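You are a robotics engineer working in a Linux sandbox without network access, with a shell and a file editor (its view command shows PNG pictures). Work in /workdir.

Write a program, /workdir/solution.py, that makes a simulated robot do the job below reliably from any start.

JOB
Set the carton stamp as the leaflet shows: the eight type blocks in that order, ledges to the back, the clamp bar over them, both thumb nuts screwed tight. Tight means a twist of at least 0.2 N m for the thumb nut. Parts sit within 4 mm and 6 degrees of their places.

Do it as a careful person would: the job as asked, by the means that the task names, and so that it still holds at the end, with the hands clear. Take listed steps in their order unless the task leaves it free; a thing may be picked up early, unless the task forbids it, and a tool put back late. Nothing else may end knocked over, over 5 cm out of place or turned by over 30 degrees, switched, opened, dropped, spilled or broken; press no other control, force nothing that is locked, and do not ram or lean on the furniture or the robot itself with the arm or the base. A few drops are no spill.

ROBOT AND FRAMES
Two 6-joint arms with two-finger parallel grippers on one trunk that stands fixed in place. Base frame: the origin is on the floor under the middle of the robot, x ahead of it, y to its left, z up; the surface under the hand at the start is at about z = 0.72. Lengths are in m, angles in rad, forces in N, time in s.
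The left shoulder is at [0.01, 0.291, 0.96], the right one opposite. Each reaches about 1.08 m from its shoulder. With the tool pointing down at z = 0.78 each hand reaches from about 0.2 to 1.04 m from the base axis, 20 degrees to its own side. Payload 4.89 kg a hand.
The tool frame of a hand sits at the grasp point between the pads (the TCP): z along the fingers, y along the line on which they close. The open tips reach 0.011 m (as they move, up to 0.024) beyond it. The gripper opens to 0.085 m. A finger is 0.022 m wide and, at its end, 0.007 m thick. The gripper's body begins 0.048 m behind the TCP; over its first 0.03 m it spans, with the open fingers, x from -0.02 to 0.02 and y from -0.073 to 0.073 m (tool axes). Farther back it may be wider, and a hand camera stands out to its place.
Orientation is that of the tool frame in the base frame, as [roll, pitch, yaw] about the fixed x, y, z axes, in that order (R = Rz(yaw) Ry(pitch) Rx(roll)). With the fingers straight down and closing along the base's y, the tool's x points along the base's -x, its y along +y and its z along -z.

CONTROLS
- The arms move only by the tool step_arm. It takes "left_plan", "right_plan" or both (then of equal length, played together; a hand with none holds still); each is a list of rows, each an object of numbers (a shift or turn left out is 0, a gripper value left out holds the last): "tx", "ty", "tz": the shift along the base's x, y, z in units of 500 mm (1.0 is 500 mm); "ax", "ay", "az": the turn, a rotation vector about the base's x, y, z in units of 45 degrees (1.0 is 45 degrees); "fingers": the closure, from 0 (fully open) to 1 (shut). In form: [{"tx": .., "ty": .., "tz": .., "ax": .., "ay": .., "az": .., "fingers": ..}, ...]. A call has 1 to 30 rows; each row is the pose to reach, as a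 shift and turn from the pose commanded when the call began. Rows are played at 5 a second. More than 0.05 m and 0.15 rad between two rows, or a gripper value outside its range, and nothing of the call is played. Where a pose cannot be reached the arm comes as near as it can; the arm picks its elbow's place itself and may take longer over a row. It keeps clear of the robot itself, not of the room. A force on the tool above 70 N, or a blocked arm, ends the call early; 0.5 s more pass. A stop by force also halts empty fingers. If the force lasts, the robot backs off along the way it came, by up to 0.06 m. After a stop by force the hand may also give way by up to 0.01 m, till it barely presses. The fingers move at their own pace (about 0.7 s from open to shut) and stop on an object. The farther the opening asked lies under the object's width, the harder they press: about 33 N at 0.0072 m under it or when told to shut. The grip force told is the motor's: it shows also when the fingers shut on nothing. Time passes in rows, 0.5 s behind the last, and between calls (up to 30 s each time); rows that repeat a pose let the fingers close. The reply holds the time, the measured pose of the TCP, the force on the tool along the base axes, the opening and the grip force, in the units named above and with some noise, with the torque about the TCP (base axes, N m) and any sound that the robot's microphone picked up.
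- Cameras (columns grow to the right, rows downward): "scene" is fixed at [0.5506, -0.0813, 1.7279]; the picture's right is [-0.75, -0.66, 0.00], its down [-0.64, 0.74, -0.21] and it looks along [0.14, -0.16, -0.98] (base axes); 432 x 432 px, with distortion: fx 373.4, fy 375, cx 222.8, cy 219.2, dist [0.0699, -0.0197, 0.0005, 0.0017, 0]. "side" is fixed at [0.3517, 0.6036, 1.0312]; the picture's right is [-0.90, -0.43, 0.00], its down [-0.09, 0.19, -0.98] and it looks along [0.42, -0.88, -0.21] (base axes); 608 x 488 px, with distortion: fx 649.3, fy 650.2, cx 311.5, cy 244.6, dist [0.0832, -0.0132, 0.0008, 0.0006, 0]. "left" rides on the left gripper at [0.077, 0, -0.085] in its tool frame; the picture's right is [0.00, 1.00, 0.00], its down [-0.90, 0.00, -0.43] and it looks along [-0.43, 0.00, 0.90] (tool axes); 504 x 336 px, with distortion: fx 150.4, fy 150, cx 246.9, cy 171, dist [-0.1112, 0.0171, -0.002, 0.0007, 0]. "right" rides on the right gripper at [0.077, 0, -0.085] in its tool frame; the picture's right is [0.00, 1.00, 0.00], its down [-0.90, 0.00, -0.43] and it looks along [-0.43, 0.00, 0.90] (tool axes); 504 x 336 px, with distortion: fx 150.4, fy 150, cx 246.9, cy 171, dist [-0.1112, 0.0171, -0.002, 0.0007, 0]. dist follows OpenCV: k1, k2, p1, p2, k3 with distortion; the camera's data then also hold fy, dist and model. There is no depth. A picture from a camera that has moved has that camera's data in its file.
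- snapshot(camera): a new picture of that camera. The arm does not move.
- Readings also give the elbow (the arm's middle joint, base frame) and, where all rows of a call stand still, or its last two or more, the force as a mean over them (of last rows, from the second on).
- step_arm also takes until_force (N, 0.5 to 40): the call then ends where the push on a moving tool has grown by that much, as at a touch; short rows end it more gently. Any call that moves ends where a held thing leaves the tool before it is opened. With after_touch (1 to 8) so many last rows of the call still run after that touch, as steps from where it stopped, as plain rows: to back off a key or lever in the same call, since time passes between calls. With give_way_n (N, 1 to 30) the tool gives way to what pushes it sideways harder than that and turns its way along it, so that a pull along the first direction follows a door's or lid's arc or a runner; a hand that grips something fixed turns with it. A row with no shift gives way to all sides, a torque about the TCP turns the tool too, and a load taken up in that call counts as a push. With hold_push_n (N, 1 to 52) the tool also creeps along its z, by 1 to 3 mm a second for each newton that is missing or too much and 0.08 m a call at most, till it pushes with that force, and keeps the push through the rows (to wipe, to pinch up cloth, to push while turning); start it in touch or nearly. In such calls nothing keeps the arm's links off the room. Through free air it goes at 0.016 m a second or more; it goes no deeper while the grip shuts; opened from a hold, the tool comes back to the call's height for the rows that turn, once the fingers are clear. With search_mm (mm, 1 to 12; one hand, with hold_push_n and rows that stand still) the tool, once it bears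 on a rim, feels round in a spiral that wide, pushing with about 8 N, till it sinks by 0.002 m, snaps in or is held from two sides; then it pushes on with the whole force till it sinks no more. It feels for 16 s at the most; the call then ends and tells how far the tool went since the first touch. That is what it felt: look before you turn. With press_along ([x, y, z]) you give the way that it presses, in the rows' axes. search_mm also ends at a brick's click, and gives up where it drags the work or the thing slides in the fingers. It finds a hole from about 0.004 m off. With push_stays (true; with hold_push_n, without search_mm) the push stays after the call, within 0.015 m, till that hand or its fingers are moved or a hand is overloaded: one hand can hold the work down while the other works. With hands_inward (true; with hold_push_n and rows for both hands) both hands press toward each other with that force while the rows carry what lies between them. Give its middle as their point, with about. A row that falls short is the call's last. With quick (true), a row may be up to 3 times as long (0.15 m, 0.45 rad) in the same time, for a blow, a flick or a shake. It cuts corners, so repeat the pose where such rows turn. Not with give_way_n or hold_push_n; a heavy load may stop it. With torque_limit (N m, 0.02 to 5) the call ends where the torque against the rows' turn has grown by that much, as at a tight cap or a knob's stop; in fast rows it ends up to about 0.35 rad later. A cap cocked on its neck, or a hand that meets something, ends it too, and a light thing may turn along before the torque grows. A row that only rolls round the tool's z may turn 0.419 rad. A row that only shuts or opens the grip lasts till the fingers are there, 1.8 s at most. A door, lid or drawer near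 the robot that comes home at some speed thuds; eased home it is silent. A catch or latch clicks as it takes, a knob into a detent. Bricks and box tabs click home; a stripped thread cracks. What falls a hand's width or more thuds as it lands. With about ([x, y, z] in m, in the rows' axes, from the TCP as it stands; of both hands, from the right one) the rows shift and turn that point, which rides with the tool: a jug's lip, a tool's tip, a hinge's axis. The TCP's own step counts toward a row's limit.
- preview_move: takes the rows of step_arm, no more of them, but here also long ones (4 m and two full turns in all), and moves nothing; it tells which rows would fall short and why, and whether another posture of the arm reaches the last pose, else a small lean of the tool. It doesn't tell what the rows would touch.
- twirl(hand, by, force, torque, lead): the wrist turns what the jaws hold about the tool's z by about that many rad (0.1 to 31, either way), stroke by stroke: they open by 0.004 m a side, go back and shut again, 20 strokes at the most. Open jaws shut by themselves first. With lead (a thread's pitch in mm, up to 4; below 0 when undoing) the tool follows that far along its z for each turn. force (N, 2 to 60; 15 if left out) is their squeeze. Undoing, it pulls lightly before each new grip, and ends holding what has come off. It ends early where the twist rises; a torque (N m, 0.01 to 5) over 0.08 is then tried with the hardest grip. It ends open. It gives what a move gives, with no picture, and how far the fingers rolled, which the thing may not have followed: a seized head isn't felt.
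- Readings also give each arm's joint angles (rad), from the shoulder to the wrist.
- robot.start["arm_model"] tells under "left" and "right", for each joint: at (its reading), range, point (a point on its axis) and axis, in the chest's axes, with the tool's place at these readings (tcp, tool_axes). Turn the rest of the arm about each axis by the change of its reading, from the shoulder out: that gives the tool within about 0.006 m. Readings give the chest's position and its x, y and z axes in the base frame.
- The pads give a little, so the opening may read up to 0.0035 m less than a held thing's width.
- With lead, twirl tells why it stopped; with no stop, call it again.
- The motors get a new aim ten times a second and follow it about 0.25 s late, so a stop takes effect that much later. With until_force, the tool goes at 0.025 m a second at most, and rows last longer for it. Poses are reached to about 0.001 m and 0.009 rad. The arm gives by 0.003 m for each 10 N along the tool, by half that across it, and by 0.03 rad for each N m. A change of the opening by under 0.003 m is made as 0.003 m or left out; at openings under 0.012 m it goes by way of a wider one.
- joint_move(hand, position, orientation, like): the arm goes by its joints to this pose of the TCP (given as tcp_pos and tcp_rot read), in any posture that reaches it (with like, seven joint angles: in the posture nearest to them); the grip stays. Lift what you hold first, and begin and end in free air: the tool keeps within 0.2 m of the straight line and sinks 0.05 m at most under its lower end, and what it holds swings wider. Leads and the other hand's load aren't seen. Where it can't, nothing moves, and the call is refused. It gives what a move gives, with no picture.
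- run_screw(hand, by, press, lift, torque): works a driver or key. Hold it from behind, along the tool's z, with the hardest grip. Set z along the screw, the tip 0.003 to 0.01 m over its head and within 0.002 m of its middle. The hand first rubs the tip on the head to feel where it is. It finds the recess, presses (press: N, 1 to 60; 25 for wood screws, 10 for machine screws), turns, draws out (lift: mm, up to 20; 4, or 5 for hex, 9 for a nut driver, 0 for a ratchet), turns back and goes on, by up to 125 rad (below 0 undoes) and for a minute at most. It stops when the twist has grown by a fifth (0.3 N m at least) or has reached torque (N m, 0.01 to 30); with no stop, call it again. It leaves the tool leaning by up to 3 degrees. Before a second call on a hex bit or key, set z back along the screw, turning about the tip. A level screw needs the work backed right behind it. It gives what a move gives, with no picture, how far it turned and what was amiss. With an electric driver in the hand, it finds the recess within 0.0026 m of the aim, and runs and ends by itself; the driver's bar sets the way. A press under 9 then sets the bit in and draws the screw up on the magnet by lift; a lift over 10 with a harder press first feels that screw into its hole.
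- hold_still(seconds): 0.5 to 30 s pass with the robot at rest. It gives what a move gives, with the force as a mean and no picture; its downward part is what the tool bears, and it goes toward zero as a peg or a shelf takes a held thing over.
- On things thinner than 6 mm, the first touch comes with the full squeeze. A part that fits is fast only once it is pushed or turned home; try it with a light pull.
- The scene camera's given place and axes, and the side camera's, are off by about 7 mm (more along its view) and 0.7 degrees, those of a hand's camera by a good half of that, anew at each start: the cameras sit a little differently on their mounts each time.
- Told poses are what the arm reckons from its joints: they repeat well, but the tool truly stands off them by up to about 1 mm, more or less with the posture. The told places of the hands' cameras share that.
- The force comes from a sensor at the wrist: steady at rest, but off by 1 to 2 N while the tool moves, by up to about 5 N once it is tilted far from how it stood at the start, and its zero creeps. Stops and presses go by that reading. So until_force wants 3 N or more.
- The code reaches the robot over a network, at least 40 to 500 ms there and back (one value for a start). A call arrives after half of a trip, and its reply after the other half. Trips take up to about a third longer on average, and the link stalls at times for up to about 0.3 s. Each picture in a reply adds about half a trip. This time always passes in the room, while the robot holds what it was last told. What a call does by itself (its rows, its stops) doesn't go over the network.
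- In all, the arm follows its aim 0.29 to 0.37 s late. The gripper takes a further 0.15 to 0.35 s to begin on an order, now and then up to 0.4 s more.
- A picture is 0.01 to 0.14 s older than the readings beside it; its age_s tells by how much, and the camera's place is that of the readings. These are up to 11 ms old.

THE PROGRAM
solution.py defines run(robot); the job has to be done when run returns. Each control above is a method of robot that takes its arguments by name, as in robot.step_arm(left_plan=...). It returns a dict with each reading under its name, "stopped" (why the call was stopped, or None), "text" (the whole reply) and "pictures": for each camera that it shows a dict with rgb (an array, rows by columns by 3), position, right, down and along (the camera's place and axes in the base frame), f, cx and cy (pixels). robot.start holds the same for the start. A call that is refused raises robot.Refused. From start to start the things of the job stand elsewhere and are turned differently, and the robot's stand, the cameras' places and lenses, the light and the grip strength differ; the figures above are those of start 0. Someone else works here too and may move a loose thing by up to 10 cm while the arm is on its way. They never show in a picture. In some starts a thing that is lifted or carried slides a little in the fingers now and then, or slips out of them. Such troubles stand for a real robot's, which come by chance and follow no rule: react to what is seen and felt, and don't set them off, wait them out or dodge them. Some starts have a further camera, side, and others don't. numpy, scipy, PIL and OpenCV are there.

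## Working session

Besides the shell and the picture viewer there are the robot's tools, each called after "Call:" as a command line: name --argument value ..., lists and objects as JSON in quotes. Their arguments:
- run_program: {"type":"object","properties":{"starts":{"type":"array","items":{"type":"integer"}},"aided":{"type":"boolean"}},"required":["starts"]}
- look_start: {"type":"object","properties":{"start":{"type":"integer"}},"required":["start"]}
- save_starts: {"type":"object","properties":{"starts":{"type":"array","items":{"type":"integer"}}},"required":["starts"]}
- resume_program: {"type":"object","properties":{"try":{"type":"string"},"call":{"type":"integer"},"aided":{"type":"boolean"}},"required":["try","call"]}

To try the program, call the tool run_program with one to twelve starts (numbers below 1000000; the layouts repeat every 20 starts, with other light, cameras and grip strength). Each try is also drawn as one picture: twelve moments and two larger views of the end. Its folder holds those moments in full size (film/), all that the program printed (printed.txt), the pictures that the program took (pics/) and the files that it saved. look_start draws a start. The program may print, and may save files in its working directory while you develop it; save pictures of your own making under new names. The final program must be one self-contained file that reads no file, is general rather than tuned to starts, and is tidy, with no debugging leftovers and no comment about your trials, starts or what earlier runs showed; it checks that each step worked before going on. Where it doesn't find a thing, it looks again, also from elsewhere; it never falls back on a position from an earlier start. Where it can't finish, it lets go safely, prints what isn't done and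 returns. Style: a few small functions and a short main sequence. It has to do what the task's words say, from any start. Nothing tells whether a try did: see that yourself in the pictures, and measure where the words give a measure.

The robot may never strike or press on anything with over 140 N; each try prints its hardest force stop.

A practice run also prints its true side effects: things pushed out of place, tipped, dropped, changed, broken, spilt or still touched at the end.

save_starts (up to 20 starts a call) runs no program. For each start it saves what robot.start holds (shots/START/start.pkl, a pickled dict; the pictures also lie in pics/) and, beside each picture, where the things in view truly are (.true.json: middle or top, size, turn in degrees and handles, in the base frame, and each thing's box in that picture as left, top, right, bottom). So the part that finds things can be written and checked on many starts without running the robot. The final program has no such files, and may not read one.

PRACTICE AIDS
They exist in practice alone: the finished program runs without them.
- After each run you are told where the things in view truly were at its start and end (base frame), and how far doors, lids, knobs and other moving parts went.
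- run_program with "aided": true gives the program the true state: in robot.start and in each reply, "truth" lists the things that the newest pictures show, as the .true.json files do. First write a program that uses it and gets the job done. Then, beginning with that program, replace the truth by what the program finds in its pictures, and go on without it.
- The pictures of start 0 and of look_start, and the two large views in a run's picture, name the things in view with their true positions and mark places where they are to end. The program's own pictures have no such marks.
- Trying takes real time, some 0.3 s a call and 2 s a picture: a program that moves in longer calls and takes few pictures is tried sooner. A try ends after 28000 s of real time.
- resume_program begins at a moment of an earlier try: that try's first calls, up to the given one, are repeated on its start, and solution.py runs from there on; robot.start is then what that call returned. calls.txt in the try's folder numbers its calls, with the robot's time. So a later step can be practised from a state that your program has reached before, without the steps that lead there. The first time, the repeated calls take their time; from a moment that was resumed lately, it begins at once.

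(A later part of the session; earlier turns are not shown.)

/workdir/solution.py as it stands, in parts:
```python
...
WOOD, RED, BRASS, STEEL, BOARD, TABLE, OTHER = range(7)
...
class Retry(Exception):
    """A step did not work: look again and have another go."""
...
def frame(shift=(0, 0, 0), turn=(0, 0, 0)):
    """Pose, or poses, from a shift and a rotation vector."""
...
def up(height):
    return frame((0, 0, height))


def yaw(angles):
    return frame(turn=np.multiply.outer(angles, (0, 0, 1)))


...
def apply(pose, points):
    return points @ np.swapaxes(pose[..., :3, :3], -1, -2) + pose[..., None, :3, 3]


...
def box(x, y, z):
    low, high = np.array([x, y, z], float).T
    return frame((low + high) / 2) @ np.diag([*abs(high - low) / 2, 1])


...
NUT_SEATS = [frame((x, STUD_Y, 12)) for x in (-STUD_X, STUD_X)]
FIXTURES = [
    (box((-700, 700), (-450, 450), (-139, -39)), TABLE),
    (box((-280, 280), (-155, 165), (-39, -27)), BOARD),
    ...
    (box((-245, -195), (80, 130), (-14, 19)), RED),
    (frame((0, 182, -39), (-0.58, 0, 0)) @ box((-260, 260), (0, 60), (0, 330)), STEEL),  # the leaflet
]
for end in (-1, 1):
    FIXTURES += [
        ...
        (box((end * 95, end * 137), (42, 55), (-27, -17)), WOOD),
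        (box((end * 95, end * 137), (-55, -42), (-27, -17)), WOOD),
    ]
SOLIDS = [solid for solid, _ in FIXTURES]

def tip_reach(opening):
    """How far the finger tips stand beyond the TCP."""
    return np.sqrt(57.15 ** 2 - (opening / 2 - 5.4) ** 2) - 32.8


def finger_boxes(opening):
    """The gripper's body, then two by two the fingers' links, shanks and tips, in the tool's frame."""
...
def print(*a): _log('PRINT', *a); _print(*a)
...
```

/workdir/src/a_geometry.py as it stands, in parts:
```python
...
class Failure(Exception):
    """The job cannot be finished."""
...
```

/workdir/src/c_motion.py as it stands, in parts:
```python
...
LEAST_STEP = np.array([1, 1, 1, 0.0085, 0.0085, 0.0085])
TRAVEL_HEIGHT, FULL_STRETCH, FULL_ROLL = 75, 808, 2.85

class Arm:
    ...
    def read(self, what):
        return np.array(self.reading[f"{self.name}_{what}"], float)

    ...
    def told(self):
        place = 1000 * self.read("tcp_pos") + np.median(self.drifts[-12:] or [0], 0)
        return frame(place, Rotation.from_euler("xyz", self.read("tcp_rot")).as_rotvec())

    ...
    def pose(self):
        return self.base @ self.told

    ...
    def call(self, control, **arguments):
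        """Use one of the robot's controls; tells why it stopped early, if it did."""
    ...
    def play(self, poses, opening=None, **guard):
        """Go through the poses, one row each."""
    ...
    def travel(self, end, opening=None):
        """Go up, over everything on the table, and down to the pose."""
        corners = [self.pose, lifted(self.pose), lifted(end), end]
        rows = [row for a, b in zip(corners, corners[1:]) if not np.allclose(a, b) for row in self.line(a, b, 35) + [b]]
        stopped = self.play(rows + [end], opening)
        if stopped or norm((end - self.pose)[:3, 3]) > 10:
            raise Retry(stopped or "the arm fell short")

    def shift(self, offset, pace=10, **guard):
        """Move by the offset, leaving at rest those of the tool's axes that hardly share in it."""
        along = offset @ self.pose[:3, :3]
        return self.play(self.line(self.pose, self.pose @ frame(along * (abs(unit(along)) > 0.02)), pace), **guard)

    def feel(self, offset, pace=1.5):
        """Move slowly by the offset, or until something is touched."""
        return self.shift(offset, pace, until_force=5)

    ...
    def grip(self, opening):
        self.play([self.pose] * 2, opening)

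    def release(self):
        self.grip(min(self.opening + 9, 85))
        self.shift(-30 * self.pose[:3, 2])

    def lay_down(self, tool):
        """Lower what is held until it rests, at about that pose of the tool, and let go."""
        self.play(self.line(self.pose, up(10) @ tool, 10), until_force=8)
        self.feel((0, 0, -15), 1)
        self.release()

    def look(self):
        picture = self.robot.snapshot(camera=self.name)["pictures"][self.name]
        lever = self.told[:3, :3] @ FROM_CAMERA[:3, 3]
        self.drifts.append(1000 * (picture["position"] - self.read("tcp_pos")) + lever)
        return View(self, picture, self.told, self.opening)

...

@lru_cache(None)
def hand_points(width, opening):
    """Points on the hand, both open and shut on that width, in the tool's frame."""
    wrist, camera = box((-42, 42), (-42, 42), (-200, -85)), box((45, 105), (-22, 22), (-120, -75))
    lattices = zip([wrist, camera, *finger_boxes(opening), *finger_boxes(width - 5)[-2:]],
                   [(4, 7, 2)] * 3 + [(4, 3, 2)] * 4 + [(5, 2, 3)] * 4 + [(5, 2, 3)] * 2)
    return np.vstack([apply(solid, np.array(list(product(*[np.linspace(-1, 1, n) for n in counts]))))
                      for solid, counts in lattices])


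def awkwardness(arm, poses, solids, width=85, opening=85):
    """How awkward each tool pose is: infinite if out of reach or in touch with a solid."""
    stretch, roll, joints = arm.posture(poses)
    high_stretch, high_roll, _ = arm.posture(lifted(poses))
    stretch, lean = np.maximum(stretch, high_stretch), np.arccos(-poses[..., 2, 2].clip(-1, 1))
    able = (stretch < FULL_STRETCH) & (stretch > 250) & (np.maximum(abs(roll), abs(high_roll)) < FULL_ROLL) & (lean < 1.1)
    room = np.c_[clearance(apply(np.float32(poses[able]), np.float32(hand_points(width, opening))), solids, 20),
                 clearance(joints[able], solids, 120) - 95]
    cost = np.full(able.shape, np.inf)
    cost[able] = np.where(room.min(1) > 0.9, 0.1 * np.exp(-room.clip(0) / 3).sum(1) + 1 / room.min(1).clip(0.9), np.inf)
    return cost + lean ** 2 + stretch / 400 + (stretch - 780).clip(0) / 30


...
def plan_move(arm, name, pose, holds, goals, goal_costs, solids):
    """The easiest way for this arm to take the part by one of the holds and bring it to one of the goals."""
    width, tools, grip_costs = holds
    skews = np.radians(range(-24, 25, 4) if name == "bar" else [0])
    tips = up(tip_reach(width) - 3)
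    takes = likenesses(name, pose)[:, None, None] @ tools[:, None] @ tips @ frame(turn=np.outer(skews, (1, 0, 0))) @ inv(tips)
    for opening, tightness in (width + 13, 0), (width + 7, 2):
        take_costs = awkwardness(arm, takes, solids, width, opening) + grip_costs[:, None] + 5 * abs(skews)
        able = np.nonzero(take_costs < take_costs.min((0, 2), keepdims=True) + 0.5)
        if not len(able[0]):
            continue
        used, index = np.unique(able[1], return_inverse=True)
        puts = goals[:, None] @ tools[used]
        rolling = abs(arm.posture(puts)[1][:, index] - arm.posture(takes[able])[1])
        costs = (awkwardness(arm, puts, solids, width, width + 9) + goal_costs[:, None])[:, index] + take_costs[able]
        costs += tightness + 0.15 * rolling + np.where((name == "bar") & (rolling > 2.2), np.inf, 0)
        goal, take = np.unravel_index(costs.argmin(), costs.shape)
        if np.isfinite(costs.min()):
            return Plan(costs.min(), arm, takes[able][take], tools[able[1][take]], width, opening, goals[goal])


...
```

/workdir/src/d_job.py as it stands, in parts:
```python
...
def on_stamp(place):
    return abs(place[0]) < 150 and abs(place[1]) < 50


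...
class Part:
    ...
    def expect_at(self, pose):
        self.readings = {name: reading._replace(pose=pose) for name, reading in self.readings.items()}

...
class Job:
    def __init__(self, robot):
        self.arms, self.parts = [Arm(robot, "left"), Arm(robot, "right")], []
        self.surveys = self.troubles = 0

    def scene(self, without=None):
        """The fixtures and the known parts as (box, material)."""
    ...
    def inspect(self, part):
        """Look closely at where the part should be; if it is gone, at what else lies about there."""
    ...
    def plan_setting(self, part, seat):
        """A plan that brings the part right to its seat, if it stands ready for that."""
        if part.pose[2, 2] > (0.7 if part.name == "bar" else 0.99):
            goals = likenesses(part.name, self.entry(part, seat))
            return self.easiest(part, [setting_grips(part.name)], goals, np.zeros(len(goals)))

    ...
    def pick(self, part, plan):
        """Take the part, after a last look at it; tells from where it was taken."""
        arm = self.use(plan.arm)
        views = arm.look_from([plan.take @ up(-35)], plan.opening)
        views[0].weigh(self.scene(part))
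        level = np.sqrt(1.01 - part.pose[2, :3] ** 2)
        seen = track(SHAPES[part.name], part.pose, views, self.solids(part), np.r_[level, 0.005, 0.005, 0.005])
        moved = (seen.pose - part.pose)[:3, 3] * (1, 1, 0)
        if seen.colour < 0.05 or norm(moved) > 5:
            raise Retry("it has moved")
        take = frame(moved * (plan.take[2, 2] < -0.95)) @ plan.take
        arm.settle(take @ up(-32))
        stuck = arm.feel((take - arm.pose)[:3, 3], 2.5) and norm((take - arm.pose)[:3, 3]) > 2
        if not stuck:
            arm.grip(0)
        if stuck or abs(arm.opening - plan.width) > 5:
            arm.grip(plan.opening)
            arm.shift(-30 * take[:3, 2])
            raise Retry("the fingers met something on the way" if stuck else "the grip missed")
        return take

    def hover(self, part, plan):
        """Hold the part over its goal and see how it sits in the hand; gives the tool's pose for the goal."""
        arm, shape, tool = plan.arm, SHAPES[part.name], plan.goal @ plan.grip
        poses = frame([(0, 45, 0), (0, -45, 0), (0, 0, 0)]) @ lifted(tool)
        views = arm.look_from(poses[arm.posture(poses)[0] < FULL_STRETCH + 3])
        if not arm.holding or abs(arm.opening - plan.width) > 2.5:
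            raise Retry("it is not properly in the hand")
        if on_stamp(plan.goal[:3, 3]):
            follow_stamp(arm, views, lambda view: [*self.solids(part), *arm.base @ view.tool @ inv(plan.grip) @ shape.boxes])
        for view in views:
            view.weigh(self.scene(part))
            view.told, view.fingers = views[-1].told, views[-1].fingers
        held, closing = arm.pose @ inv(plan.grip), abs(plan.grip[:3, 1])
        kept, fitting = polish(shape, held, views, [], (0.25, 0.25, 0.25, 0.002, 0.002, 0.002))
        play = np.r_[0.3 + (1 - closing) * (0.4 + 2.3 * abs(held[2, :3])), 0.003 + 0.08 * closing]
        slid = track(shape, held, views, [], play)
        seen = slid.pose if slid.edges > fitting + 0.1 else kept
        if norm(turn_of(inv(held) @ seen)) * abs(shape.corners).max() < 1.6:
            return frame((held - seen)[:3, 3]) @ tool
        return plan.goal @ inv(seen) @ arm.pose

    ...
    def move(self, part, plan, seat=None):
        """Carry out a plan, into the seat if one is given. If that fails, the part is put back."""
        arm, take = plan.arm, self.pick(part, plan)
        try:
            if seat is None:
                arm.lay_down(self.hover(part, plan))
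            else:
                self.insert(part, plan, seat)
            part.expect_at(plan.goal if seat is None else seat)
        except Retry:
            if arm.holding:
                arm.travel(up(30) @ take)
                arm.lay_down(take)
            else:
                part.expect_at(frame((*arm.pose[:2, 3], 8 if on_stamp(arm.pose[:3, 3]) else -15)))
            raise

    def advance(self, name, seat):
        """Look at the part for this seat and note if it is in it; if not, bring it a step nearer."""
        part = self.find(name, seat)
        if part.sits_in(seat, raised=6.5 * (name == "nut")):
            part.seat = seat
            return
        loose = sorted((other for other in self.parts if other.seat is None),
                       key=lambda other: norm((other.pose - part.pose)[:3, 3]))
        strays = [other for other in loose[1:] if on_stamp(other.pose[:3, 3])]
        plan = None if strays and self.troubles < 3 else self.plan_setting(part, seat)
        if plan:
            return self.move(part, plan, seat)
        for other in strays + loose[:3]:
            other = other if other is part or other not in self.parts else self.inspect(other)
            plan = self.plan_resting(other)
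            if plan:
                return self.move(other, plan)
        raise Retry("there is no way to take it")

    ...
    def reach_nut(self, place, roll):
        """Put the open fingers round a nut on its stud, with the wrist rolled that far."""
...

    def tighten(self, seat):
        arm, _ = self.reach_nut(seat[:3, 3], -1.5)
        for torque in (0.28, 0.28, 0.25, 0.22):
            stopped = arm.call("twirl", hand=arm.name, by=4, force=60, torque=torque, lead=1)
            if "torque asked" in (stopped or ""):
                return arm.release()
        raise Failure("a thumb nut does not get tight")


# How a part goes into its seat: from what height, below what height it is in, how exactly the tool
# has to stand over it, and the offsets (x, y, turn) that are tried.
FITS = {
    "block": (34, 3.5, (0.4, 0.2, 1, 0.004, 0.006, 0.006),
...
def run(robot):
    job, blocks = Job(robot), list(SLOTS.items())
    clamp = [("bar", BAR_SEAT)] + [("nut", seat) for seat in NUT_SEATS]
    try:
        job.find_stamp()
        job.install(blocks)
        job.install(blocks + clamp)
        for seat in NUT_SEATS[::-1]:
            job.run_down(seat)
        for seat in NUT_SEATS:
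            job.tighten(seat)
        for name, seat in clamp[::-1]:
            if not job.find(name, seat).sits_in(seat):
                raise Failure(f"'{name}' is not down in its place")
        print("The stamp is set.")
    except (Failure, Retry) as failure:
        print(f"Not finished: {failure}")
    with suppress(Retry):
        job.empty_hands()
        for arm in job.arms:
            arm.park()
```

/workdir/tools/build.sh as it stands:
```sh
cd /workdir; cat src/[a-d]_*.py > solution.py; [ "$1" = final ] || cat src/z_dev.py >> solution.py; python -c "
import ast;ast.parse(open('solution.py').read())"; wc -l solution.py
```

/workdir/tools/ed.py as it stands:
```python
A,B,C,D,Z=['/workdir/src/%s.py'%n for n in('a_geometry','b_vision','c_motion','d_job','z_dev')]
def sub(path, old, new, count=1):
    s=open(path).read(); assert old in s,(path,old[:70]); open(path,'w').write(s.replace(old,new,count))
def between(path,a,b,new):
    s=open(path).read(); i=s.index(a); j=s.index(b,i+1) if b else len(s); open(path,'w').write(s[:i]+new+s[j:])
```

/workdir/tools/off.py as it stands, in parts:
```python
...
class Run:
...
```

View /workdir/view/a.png

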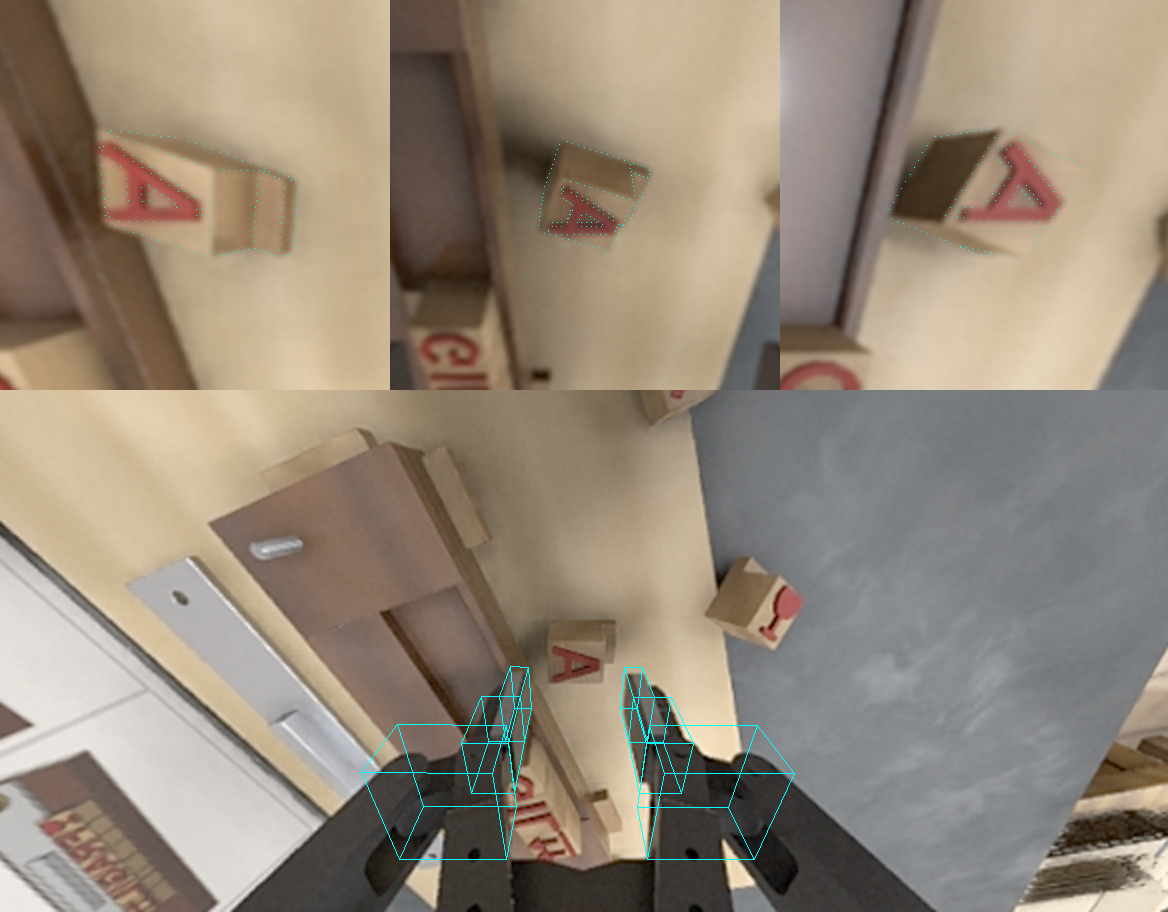

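```bash
cd /workdir && grep -E "rec bar" runs/016_start11/log.txt | tail -1; for s in 4 6 12 13; do grep -h probe runs/016_start$s/log.txt | cut -d' ' -f5- | sed 's/\.0 / /g'; done; grep -B3 "PRINT bar" runs/016_start17/log.txt | cut -c1-140; grep -A3 "plan bar" runs/016_start17/log.txt | tail -4 | cut -c1-140;  grep -E "rec G|PRINT|survey" runs/016_start4/log.txt | cut -c1-110 | head -12; grep -A14 "PRINT A" runs/016_start13/log.txt | grep -v follow | cut -c1-110
```

```text
c488 p187 t1171 e57 rec bar [0.4 14.9 13.1|t1.1 y-0.1] v4 q0.93 e0.81 
0.00:174 0.01:174 0.20:173 0.23:173 0.29:173.0
0.00:33 0.00:33 0.16:33 0.19:33 0.15:32 0.14:32 0.12:32 0.12:32 0.11:32 0.07:32 0.09:32.0
0.00:-69 -0.01:-69 0.00:-69 0.03:-69 0.08:-69 0.11:-69 0.13:-69 0.15:-69 0.22:-69 0.20:-70 0.22:-70.0
0.00:57 0.04:57 0.20:56 0.19:56 0.23:56 0.16:55 0.17:55 0.16:55 0.15:55 0.13:55 0.12:55.0
0.00:-173 0.00:-173 0.26:-174 0.22:-175 0.23:-176 0.33:-178.0
0.00:-94 0.00:-94 0.27:-95 0.29:-97.0
0.00:168 -0.02:168 0.05:168 0.12:168 0.14:168 0.17:168 0.21:168 0.30:167.0
0.00:165 0.02:165 0.14:165 0.18:165 0.24:164 0.14:164 0.33:164.0
c556 p203 t1209 plan bar 9.5 right [10.6 102.9 3.6|t160.0 y-0.1] w12/25 goal [0.0 14.2 12.0|t0.0 y0.0]
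c558 p204 t1221 e67 track bar (-0.1 0.1 -0.0|0.1 -0.0 -0.1) q0.99 e0.85 w25.6 
c560 p204 t1227 feel [10.0 102.2 5.9|t160.3 y-0.2] touch [-1.3 -0.9 -0.7] [ 0.09 -0.23  0.1 ]
c562 p204 t1230 PRINT bar: the fingers met something on the way; looking again
c574 p210 t1254 plan bar 9.6 right [10.7 103.3 3.6|t160.0 y-0.0] w12/25 goal [0.0 14.2 12.0|t0.0 y0.0]
c576 p211 t1265 e70 track bar (-0.1 -0.0 -0.0|0.0 0.0 -0.1) q0.99 e0.80 w25.6 
c578 p211 t1270 feel [10.5 102.9 6.0|t160.0 y-0.2] free [-3.5 -0.2  2.8] [ 0.11 -0.17  0.1 ]
c583 p213 t1277 follow r 0.5 0.2 -0.15
c81 p39 t157 e5 rec G [-234.0 -166.5 -16.9|t27.2 y179.8] v6 q0.80 e0.81 R-227
c81 p39 t157 survey ['I', 'F', 'R', 'A', 'wine glass', 'G', 'L', 'arrows', 'bar', 'nut', 'nut']
c223 p87 t500 PRINT G: it is not where it was; looking again
c239 p95 t545 e34 rec G [-287.1 -175.2 -25.5|t0.0 y144.4] v4 q0.58 e0.82 R-133
c239 p95 t545 PRINT G: it is not where it was; looking again
c255 p103 t588 e36 rec G [-286.7 -175.6 -25.5|t0.0 y144.7] v4 q0.68 e0.87 R-228
c278 p111 t642 e39 rec G [-29.8 -219.0 -25.5|t0.0 y134.9] v4 q0.70 e0.84 R-227
c310 p119 t709 e42 rec G [-16.2 -22.4 6.5|t0.0 y-0.2] v4 q0.72 e0.84 R-238
c485 p183 t1088 e62 rec G [-16.3 -22.4 6.5|t0.0 y-0.7] v4 q0.61 e0.77 R-181
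c809 p247 t1851 PRINT The stamp is set.
c810 p247 t1867 time 1985 {'Tplay': 1172, 'T__init__': 7, 'Tcalibrate': 4, 'Tweigh': 56, 'Trecognise': 438, 'T
c276 p103 t665 PRINT A: the part slipped out of the fingers; looking again
c284 p107 t681 e33 rec I [-18.0 -9.5 10.0|t21.8 y-95.0] v4 q0.07 e0.38 L-129
c284 p107 t681 e34 rec I [-18.0 -9.8 9.9|t19.1 y-93.6] v4 q0.06 e0.40 L-111
c284 p107 t681 e35 rec I [-17.8 -10.3 10.1|t17.5 y-93.6] v4 q0.05 e0.39 F-104
c284 p107 t681 e36 rec A [-46.4 -91.4 -13.5|t0.0 y27.4] v4 q0.79 e0.80 R-328
c284 p107 t681 PRINT G: it is not where it was; looking again
c292 p111 t710 e37 rec I [-34.5 -22.5 6.5|t0.0 y0.9] v4 q0.38 e0.70 R-159
c300 p115 t728 e38 rec A [-46.1 -91.3 -13.5|t0.0 y28.2] v4 q0.84 e0.86 R-333
c380 p154 t886 e39 rec wine glass [141.3 -79.0 -13.5|t0.0 y-139.2] v6 q0.83 e0.74 arrows-350
c380 p154 t886 e40 rec R [268.6 -107.3 -13.5|t0.0 y162.7] v6 q0.77 e0.80 G-216
c380 p154 t886 e41 rec F [-108.3 -112.6 -13.5|t0.0 y118.5] v6 q0.69 e0.73 R-154
c380 p154 t886 e42 rec A [-46.1 -92.1 -13.5|t0.0 y28.0] v6 q0.79 e0.72 wine glass-286
c380 p154 t886 e43 rec G [-16.0 -22.8 6.5|t0.0 y-0.1] v6 q0.63 e0.61 wine glass-195
```

```bash
cd /workdir && export OMP_NUM_THREADS=1 OPENBLAS_NUM_THREADS=1 && python - <<'E'
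exec(open('tools/ed.py').read())
sub(A,"(box((-700, 700), (-450, 450), (-139, -39)), TABLE),","(box((-600, 600), (-430, 385), (-139, -39)), TABLE),")
sub(A,"""STEEL),  # the leaflet
""","""STEEL),  # the leaflet
    (box((-900, 900), (385, 900), (-139, 900)), OTHER),  # what stands behind the table
""")
sub(A,"""        (box((end * 95, end * 137), (-55, -42), (-27, -17)), WOOD),
""","""        (box((end * 95, end * 137), (-55, -42), (-27, -17)), WOOD),
        (box((end * 620, end * 900), (-900, 900), (-139, 900)), OTHER),  # and beside it
""")
sub(A,"# and beside it","# what stands beside the table")
between(C,"@lru_cache(None)\ndef hand_points","def awkwardness",'''@lru_cache(None)
def hand_points(width, opening):
    """Points on the hand, both open and shut on that width, in the tool's frame."""
    wrist, camera = box((-42, 42), (-42, 42), (-200, -85)), box((45, 105), (-22, 22), (-120, -75))
    lattices = zip([wrist, camera, *finger_boxes(opening)[:5], *finger_boxes(width - 5)[-2:]],
                   [(4, 7, 2)] * 3 + [(4, 3, 2)] * 4 + [(5, 2, 3)] * 2)
    wedges = [(x, side * (opening / 2 + y), tip_reach(opening) - z) for x in np.linspace(-11, 11, 5) for side in (-1, 1)
              for z, thickness in ((0, 7.5), (5, 9), (10, 11), (15, 12.5), (20, 14), (30, 21)) for y in (0, thickness)]
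    return np.vstack([wedges] + [apply(solid, np.array(list(product(*[np.linspace(-1, 1, n) for n in counts]))))
                                 for solid, counts in lattices])


''')
sub(C,"self.grip(min(self.opening + 9, 85))","self.grip(min(self.opening + LET_GO, 85))")
sub(C,"solids, width, width + 9)","solids, width, width + LET_GO)")
sub(C,"TRAVEL_HEIGHT, FULL_STRETCH, FULL_ROLL = 75, 808, 2.85","TRAVEL_HEIGHT, FULL_STRETCH, FULL_ROLL, LET_GO = 75, 808, 2.85, 8")
sub(D,'''        """Take the part, after a last look at it; tells from where it was taken."""''','''        """Take the part, after a last look at it; gives the plan as it has turned out."""''')
between(D,"        stuck = arm.feel((take - arm.pose)","    def hover",'''        arm.feel((take - arm.pose)[:3, 3], 2.5)
        short = (inv(arm.pose) @ take)[2, 3]
        if short < 4:
            arm.grip(0)
        if abs(arm.opening - plan.width) > 5:
            self.snags.append(part.pose[:3, 3])
            arm.grip(plan.opening)
            arm.shift(-30 * take[:3, 2])
            raise Retry("the grip missed" if short < 4 else "the fingers met something on the way")
        return plan._replace(take=take, grip=plan.grip @ up(-short))

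''')
sub(D,"""        arm, take = plan.arm, self.pick(part, plan)
""","""        arm, plan = plan.arm, self.pick(part, plan)
""")
sub(D,"""                arm.travel(up(30) @ take)
                arm.lay_down(take)
            else:
                part.expect_at(frame((*arm.pose[:2, 3], 8 if on_stamp(arm.pose[:3, 3]) else -15)))
""","""                arm.travel(up(30) @ plan.take)
                arm.lay_down(plan.take)
            else:
                part.expect_at(frame((*arm.pose[:2, 3], 8 if on_stamp(arm.pose[:3, 3]) else -15)))
                with suppress(Retry):
                    self.inspect(part)
""")
sub(D,"""        self.surveys = self.troubles = 0
""","""        self.surveys = self.troubles = 0
        self.snags = []  # places at which a grip has failed
""")
sub(D,"""            part.seat = seat
            return
""","""            part.seat = seat
            return part.expect_at(frame((part.pose - seat)[:3, 3] * (1, 0, name == "nut")) @ seat)
""")
sub(D,"""        plan = None if strays and self.troubles < 3 else self.plan_setting(part, seat)
""","""        hemmed_in = sum(norm(snag - part.pose[:3, 3]) < 8 for snag in self.snags) % 4 > 1
        plan = None if hemmed_in or (strays and self.troubles < 3) else self.plan_setting(part, seat)
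""")
E
grep -n "def between" -A5 tools/ed.py; grep -n "def awkwardness" src/c_motion.py; grep -n "def hover" src/d_job.py
# experiment: nut torque
python - <<'E'
exec(open('/workdir/tools/off.py').read())
r=Run('016_start6'); b=[q for e in r.E for q in e[3] if r.P[q[0]]['hand']=='right'][-1][1]['base']
src=''.join(open(f'/workdir/src/{f}.py').read() for f in ('a_geometry','b_vision','c_motion','d_job'))
src+='''
def run(robot):
    job=Job(robot); arm=job.arms[1]; seat=NUT_SEATS[1]
    for a in job.arms: a.base=np.array(%r)
    def note(tag):
        o=robot.snapshot(camera='right'); c=arm.told[:3,3]/1000
        print(tag,min((t for t in o['truth'] if 'nut' in t['name']),key=lambda t:norm(t['centre']-c))['yaw'],end=' | ')
    arm.look(); job.reach_nut(seat[:3,3],-1); note('start')
    for rep in range(2):
        job.reach_nut(seat[:3,3],-1); arm.grip(0); arm.play(arm.pose@yaw(-np.arange(1,9)*(.1+.1*rep))); arm.grip(40); note('loose')
        for tq in (.1,.15,.2,.22,.28)[4*rep:]:
            s=arm.call('twirl',hand='right',by=3,force=60,torque=tq,lead=1); note('tw%%s%%s'%%(tq,'+' if s else '-'))
        for step in (.05,.1,.2,.4)[2*rep:]:
            job.reach_nut(seat[:3,3],-2); t0=arm.read('wrist_torque')[2]; arm.grip(0); s=arm.play(arm.pose@yaw(np.arange(1,9)*step)); t=arm.read('wrist_torque')[2]-t0; arm.grip(40); note('roll%%s %%.2f %%s'%%(step,t,s))
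'''%b.tolist()
open('/workdir/solution.py','w').write(src)
E
tail -2 runs/016_start6/calls.txt
```

```text
4:def between(path,a,b,new):
5-    s=open(path).read(); i=s.index(a); j=s.index(b,i+1) if b else len(s); open(path,'w').write(s[:i]+new+s[j:])
169:def awkwardness(arm, poses, solids, width=85, opening=85):
254:    def hover(self, part, plan):
779 1958.6 s snapshot
780 1974.5 s step_arm
```

Call:
resume_program --try "runs/016_start6" --call 780 --aided true

```text
start 6: the program ran to its end; ended at 2198 s after 74 calls; force stops 0; side effects: none; picture: runs/017_start6/film.png
truly, at the start (base frame, m): arrows type block middle [0.669, 0.027, 0.747], turned -36.0 degrees; letter l type block middle [0.757, 0.169, 0.747], turned 26.0 degrees; letter i type block middle [0.67, -0.063, 0.747], turned 66.0 degrees; letter g type block middle [0.654, 0.218, 0.747], turned -170.0 degrees; letter a type block middle [0.606, -0.06, 0.742], turned 98.0 degrees; letter r type block middle [0.628, -0.191, 0.747], turned -147.0 degrees; letter f type block middle [0.641, 0.148, 0.747], turned 6.0 degrees; wine glass type block middle [0.767, -0.28, 0.747], turned -117.0 degrees; clamp bar middle [0.911, -0.202, 0.74], turned -85.0 degrees; thumb nut middle [0.77, 0.24, 0.738], turned -40.0 degrees; thumb nut middle [0.686, -0.239, 0.738], turned 73.0 degrees; rubber ball middle [0.88, 0.2, 0.754], turned -90.0 degrees; stamp block middle [0.774, -0.02, 0.754], turned -90.0 degrees; type work board middle [0.779, -0.02, 0.731], turned -90.0 degrees
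truly, at the end (base frame, m): arrows type block middle [0.757, 0.055, 0.767], turned -90.0 degrees; letter l type block middle [0.757, 0.032, 0.767], turned -90.0 degrees; letter i type block middle [0.757, 0.016, 0.767], turned -90.0 degrees; letter g type block middle [0.757, -0.002, 0.767], turned -90.0 degrees; letter a type block middle [0.757, -0.025, 0.767], turned -90.0 degrees; letter r type block middle [0.757, -0.048, 0.767], turned -90.0 degrees; letter f type block middle [0.757, -0.068, 0.767], turned -90.0 degrees; wine glass type block middle [0.756, -0.091, 0.767], turned -90.0 degrees; clamp bar middle [0.789, -0.018, 0.768], turned -91.0 degrees; thumb nut middle [0.789, 0.105, 0.771], turned -70.0 degrees; thumb nut middle [0.788, -0.143, 0.771], turned 52.0 degrees; stamp block middle [0.774, -0.019, 0.754], turned -90.0 degrees; type work board middle [0.779, -0.019, 0.731], turned -90.0 degrees; carton stamp leaflet middle [1.054, -0.02, 0.853], turned -90.0 degrees; rubber ball middle [0.879, 0.201, 0.754], turned -90.0 degrees
start 55.0 | loose 55.0 | tw0.1+ 56.0 | tw0.15+ 56.0 | tw0.2+ 56.0 | tw0.22+ 55.0 | tw0.28- 54.0 | roll0.05 0.04 None 54.0 | roll0.1 0.07 None 54.0 | roll0.2 0.27 None 54.0 | roll0.4 0.23 None 53.0 | loose 54.0 | tw0.28- 53.0 | roll0.2 0.24 None 53.0 | roll0.4 0.22 None 52.0 |
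```

```bash
cd /workdir && export OMP_NUM_THREADS=1 OPENBLAS_NUM_THREADS=1 && python - <<'E'
exec(open('tools/ed.py').read())
between(D,"    def tighten(self, seat):","\n\n# How a part goes",'''    def tighten(self, seat):
        """Turn the nut until it resists firmly or, where the pads slip before that, just enough; tells if it does."""
        arm, _ = self.reach_nut(seat[:3, 3], -1.5)
        tight = any("torque asked" in str(arm.call("twirl", hand=arm.name, by=4, force=60, torque=torque, lead=1))
                    for torque in (0.28, 0.28, 0.25, 0.22, 0.22, 0.21))
        arm.release()
        return tight
''')
sub(D,"""        for seat in NUT_SEATS:
            job.tighten(seat)
""","""        if not all([job.tighten(seat) for seat in NUT_SEATS]):
            raise Failure("a thumb nut does not get tight")
""")
E
python tools/t6.py 0 > /tmp/a.txt 2>&1 & python tools/t6.py 1 > /tmp/b.txt 2>&1; wait; cat /tmp/a.txt /tmp/b.txt | grep -E "start|None|missing|bar|Error|t0 y[-0-9]*\] ->" | cut -c1-150
```

```text
start 0 11 t60 wrong: []
start 3 11 t60 wrong: []
  bar [64 117 5|t176 y-7]
start 7 11 t54 wrong: []
  bar [-49 102 4|t168 y-176]
start 10 11 t48 wrong: []
start 14 11 t60 wrong: []
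start 17 11 t44 wrong: []
   I [293 48 -25|t0 y-168] -> ('r', '5.5', '[296 49 -2|t165 y12]', 28, 41, '[-60 -220 -26|t0 y-135]', '|t165 y45]') t0
   G [-304 -84 -25|t0 y-94] -> ('l', '4.7', '[-307 -83 -3|t180 y-4]', 22, 35, '[-60 -220 -26|t0 y-135]', 't180 y-45]') t3
  bar [10 102 4|t160 y-0]
   nut [132 -168 -33|t0 y-133] -> ('r', '5.9', '[132 -174 -9|t180 y-86]', 25, 38, '[0 -220 -33|t0 y90]', 't180 y-90]') t2
start 2 11 t56 wrong: [('arrows', '[242 -3 -13|t0 y-69]')]
  bar [84 115 5|t176 y-11]
start 5 11 t52 wrong: []
   G [-240 -113 -13|t0 y35] -> ('l', '4.5', '[-242 -115 10|t165 y35]', 28, 41, '[-60 -220 -26|t0 y45]', '|t165 y45]') t2
   F [-275 -46 -13|t0 y136] -> ('l', '4.8', '[-275 -46 8|t180 y136]', 28, 41, '[0 -220 -26|t0 y90]', '|t180 y90]') t2
  bar [10 102 4|t160 y-0]
   nut [253 90 -21|t0 y129] -> ('r', '5.9', '[253 89 4|t165 y-70]', 25, 38, '[0 -220 -33|t0 y135]', 't165 y-45]') t1
start 9 11 t56 wrong: []
  bar [10 106 5|t172 y0]
start 11 11 t54 wrong: []
start 15 11 t46 wrong: []
   A [-50 -73 -13|t0 y-161] -> ('r', '4.3', '[-48 -79 8|t165 y-71]', 24, 37, '[0 -220 -26|t0 y-135]', 't165 y-45]') t1
   F [-131 -73 -13|t0 y67] -> ('l', '4.5', '[-133 -79 9|t165 y-113]', 28, 41, '[0 -220 -26|t0 y45]', '165 y-135]') t1
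start 18 11 t58 wrong: []
  bar [139 118 5|t172 y-11]
```

```bash
cd /workdir && sh tools/build.sh && rm -rf src_018 && cp -r src src_018
```

```text
1324 solution.py
```

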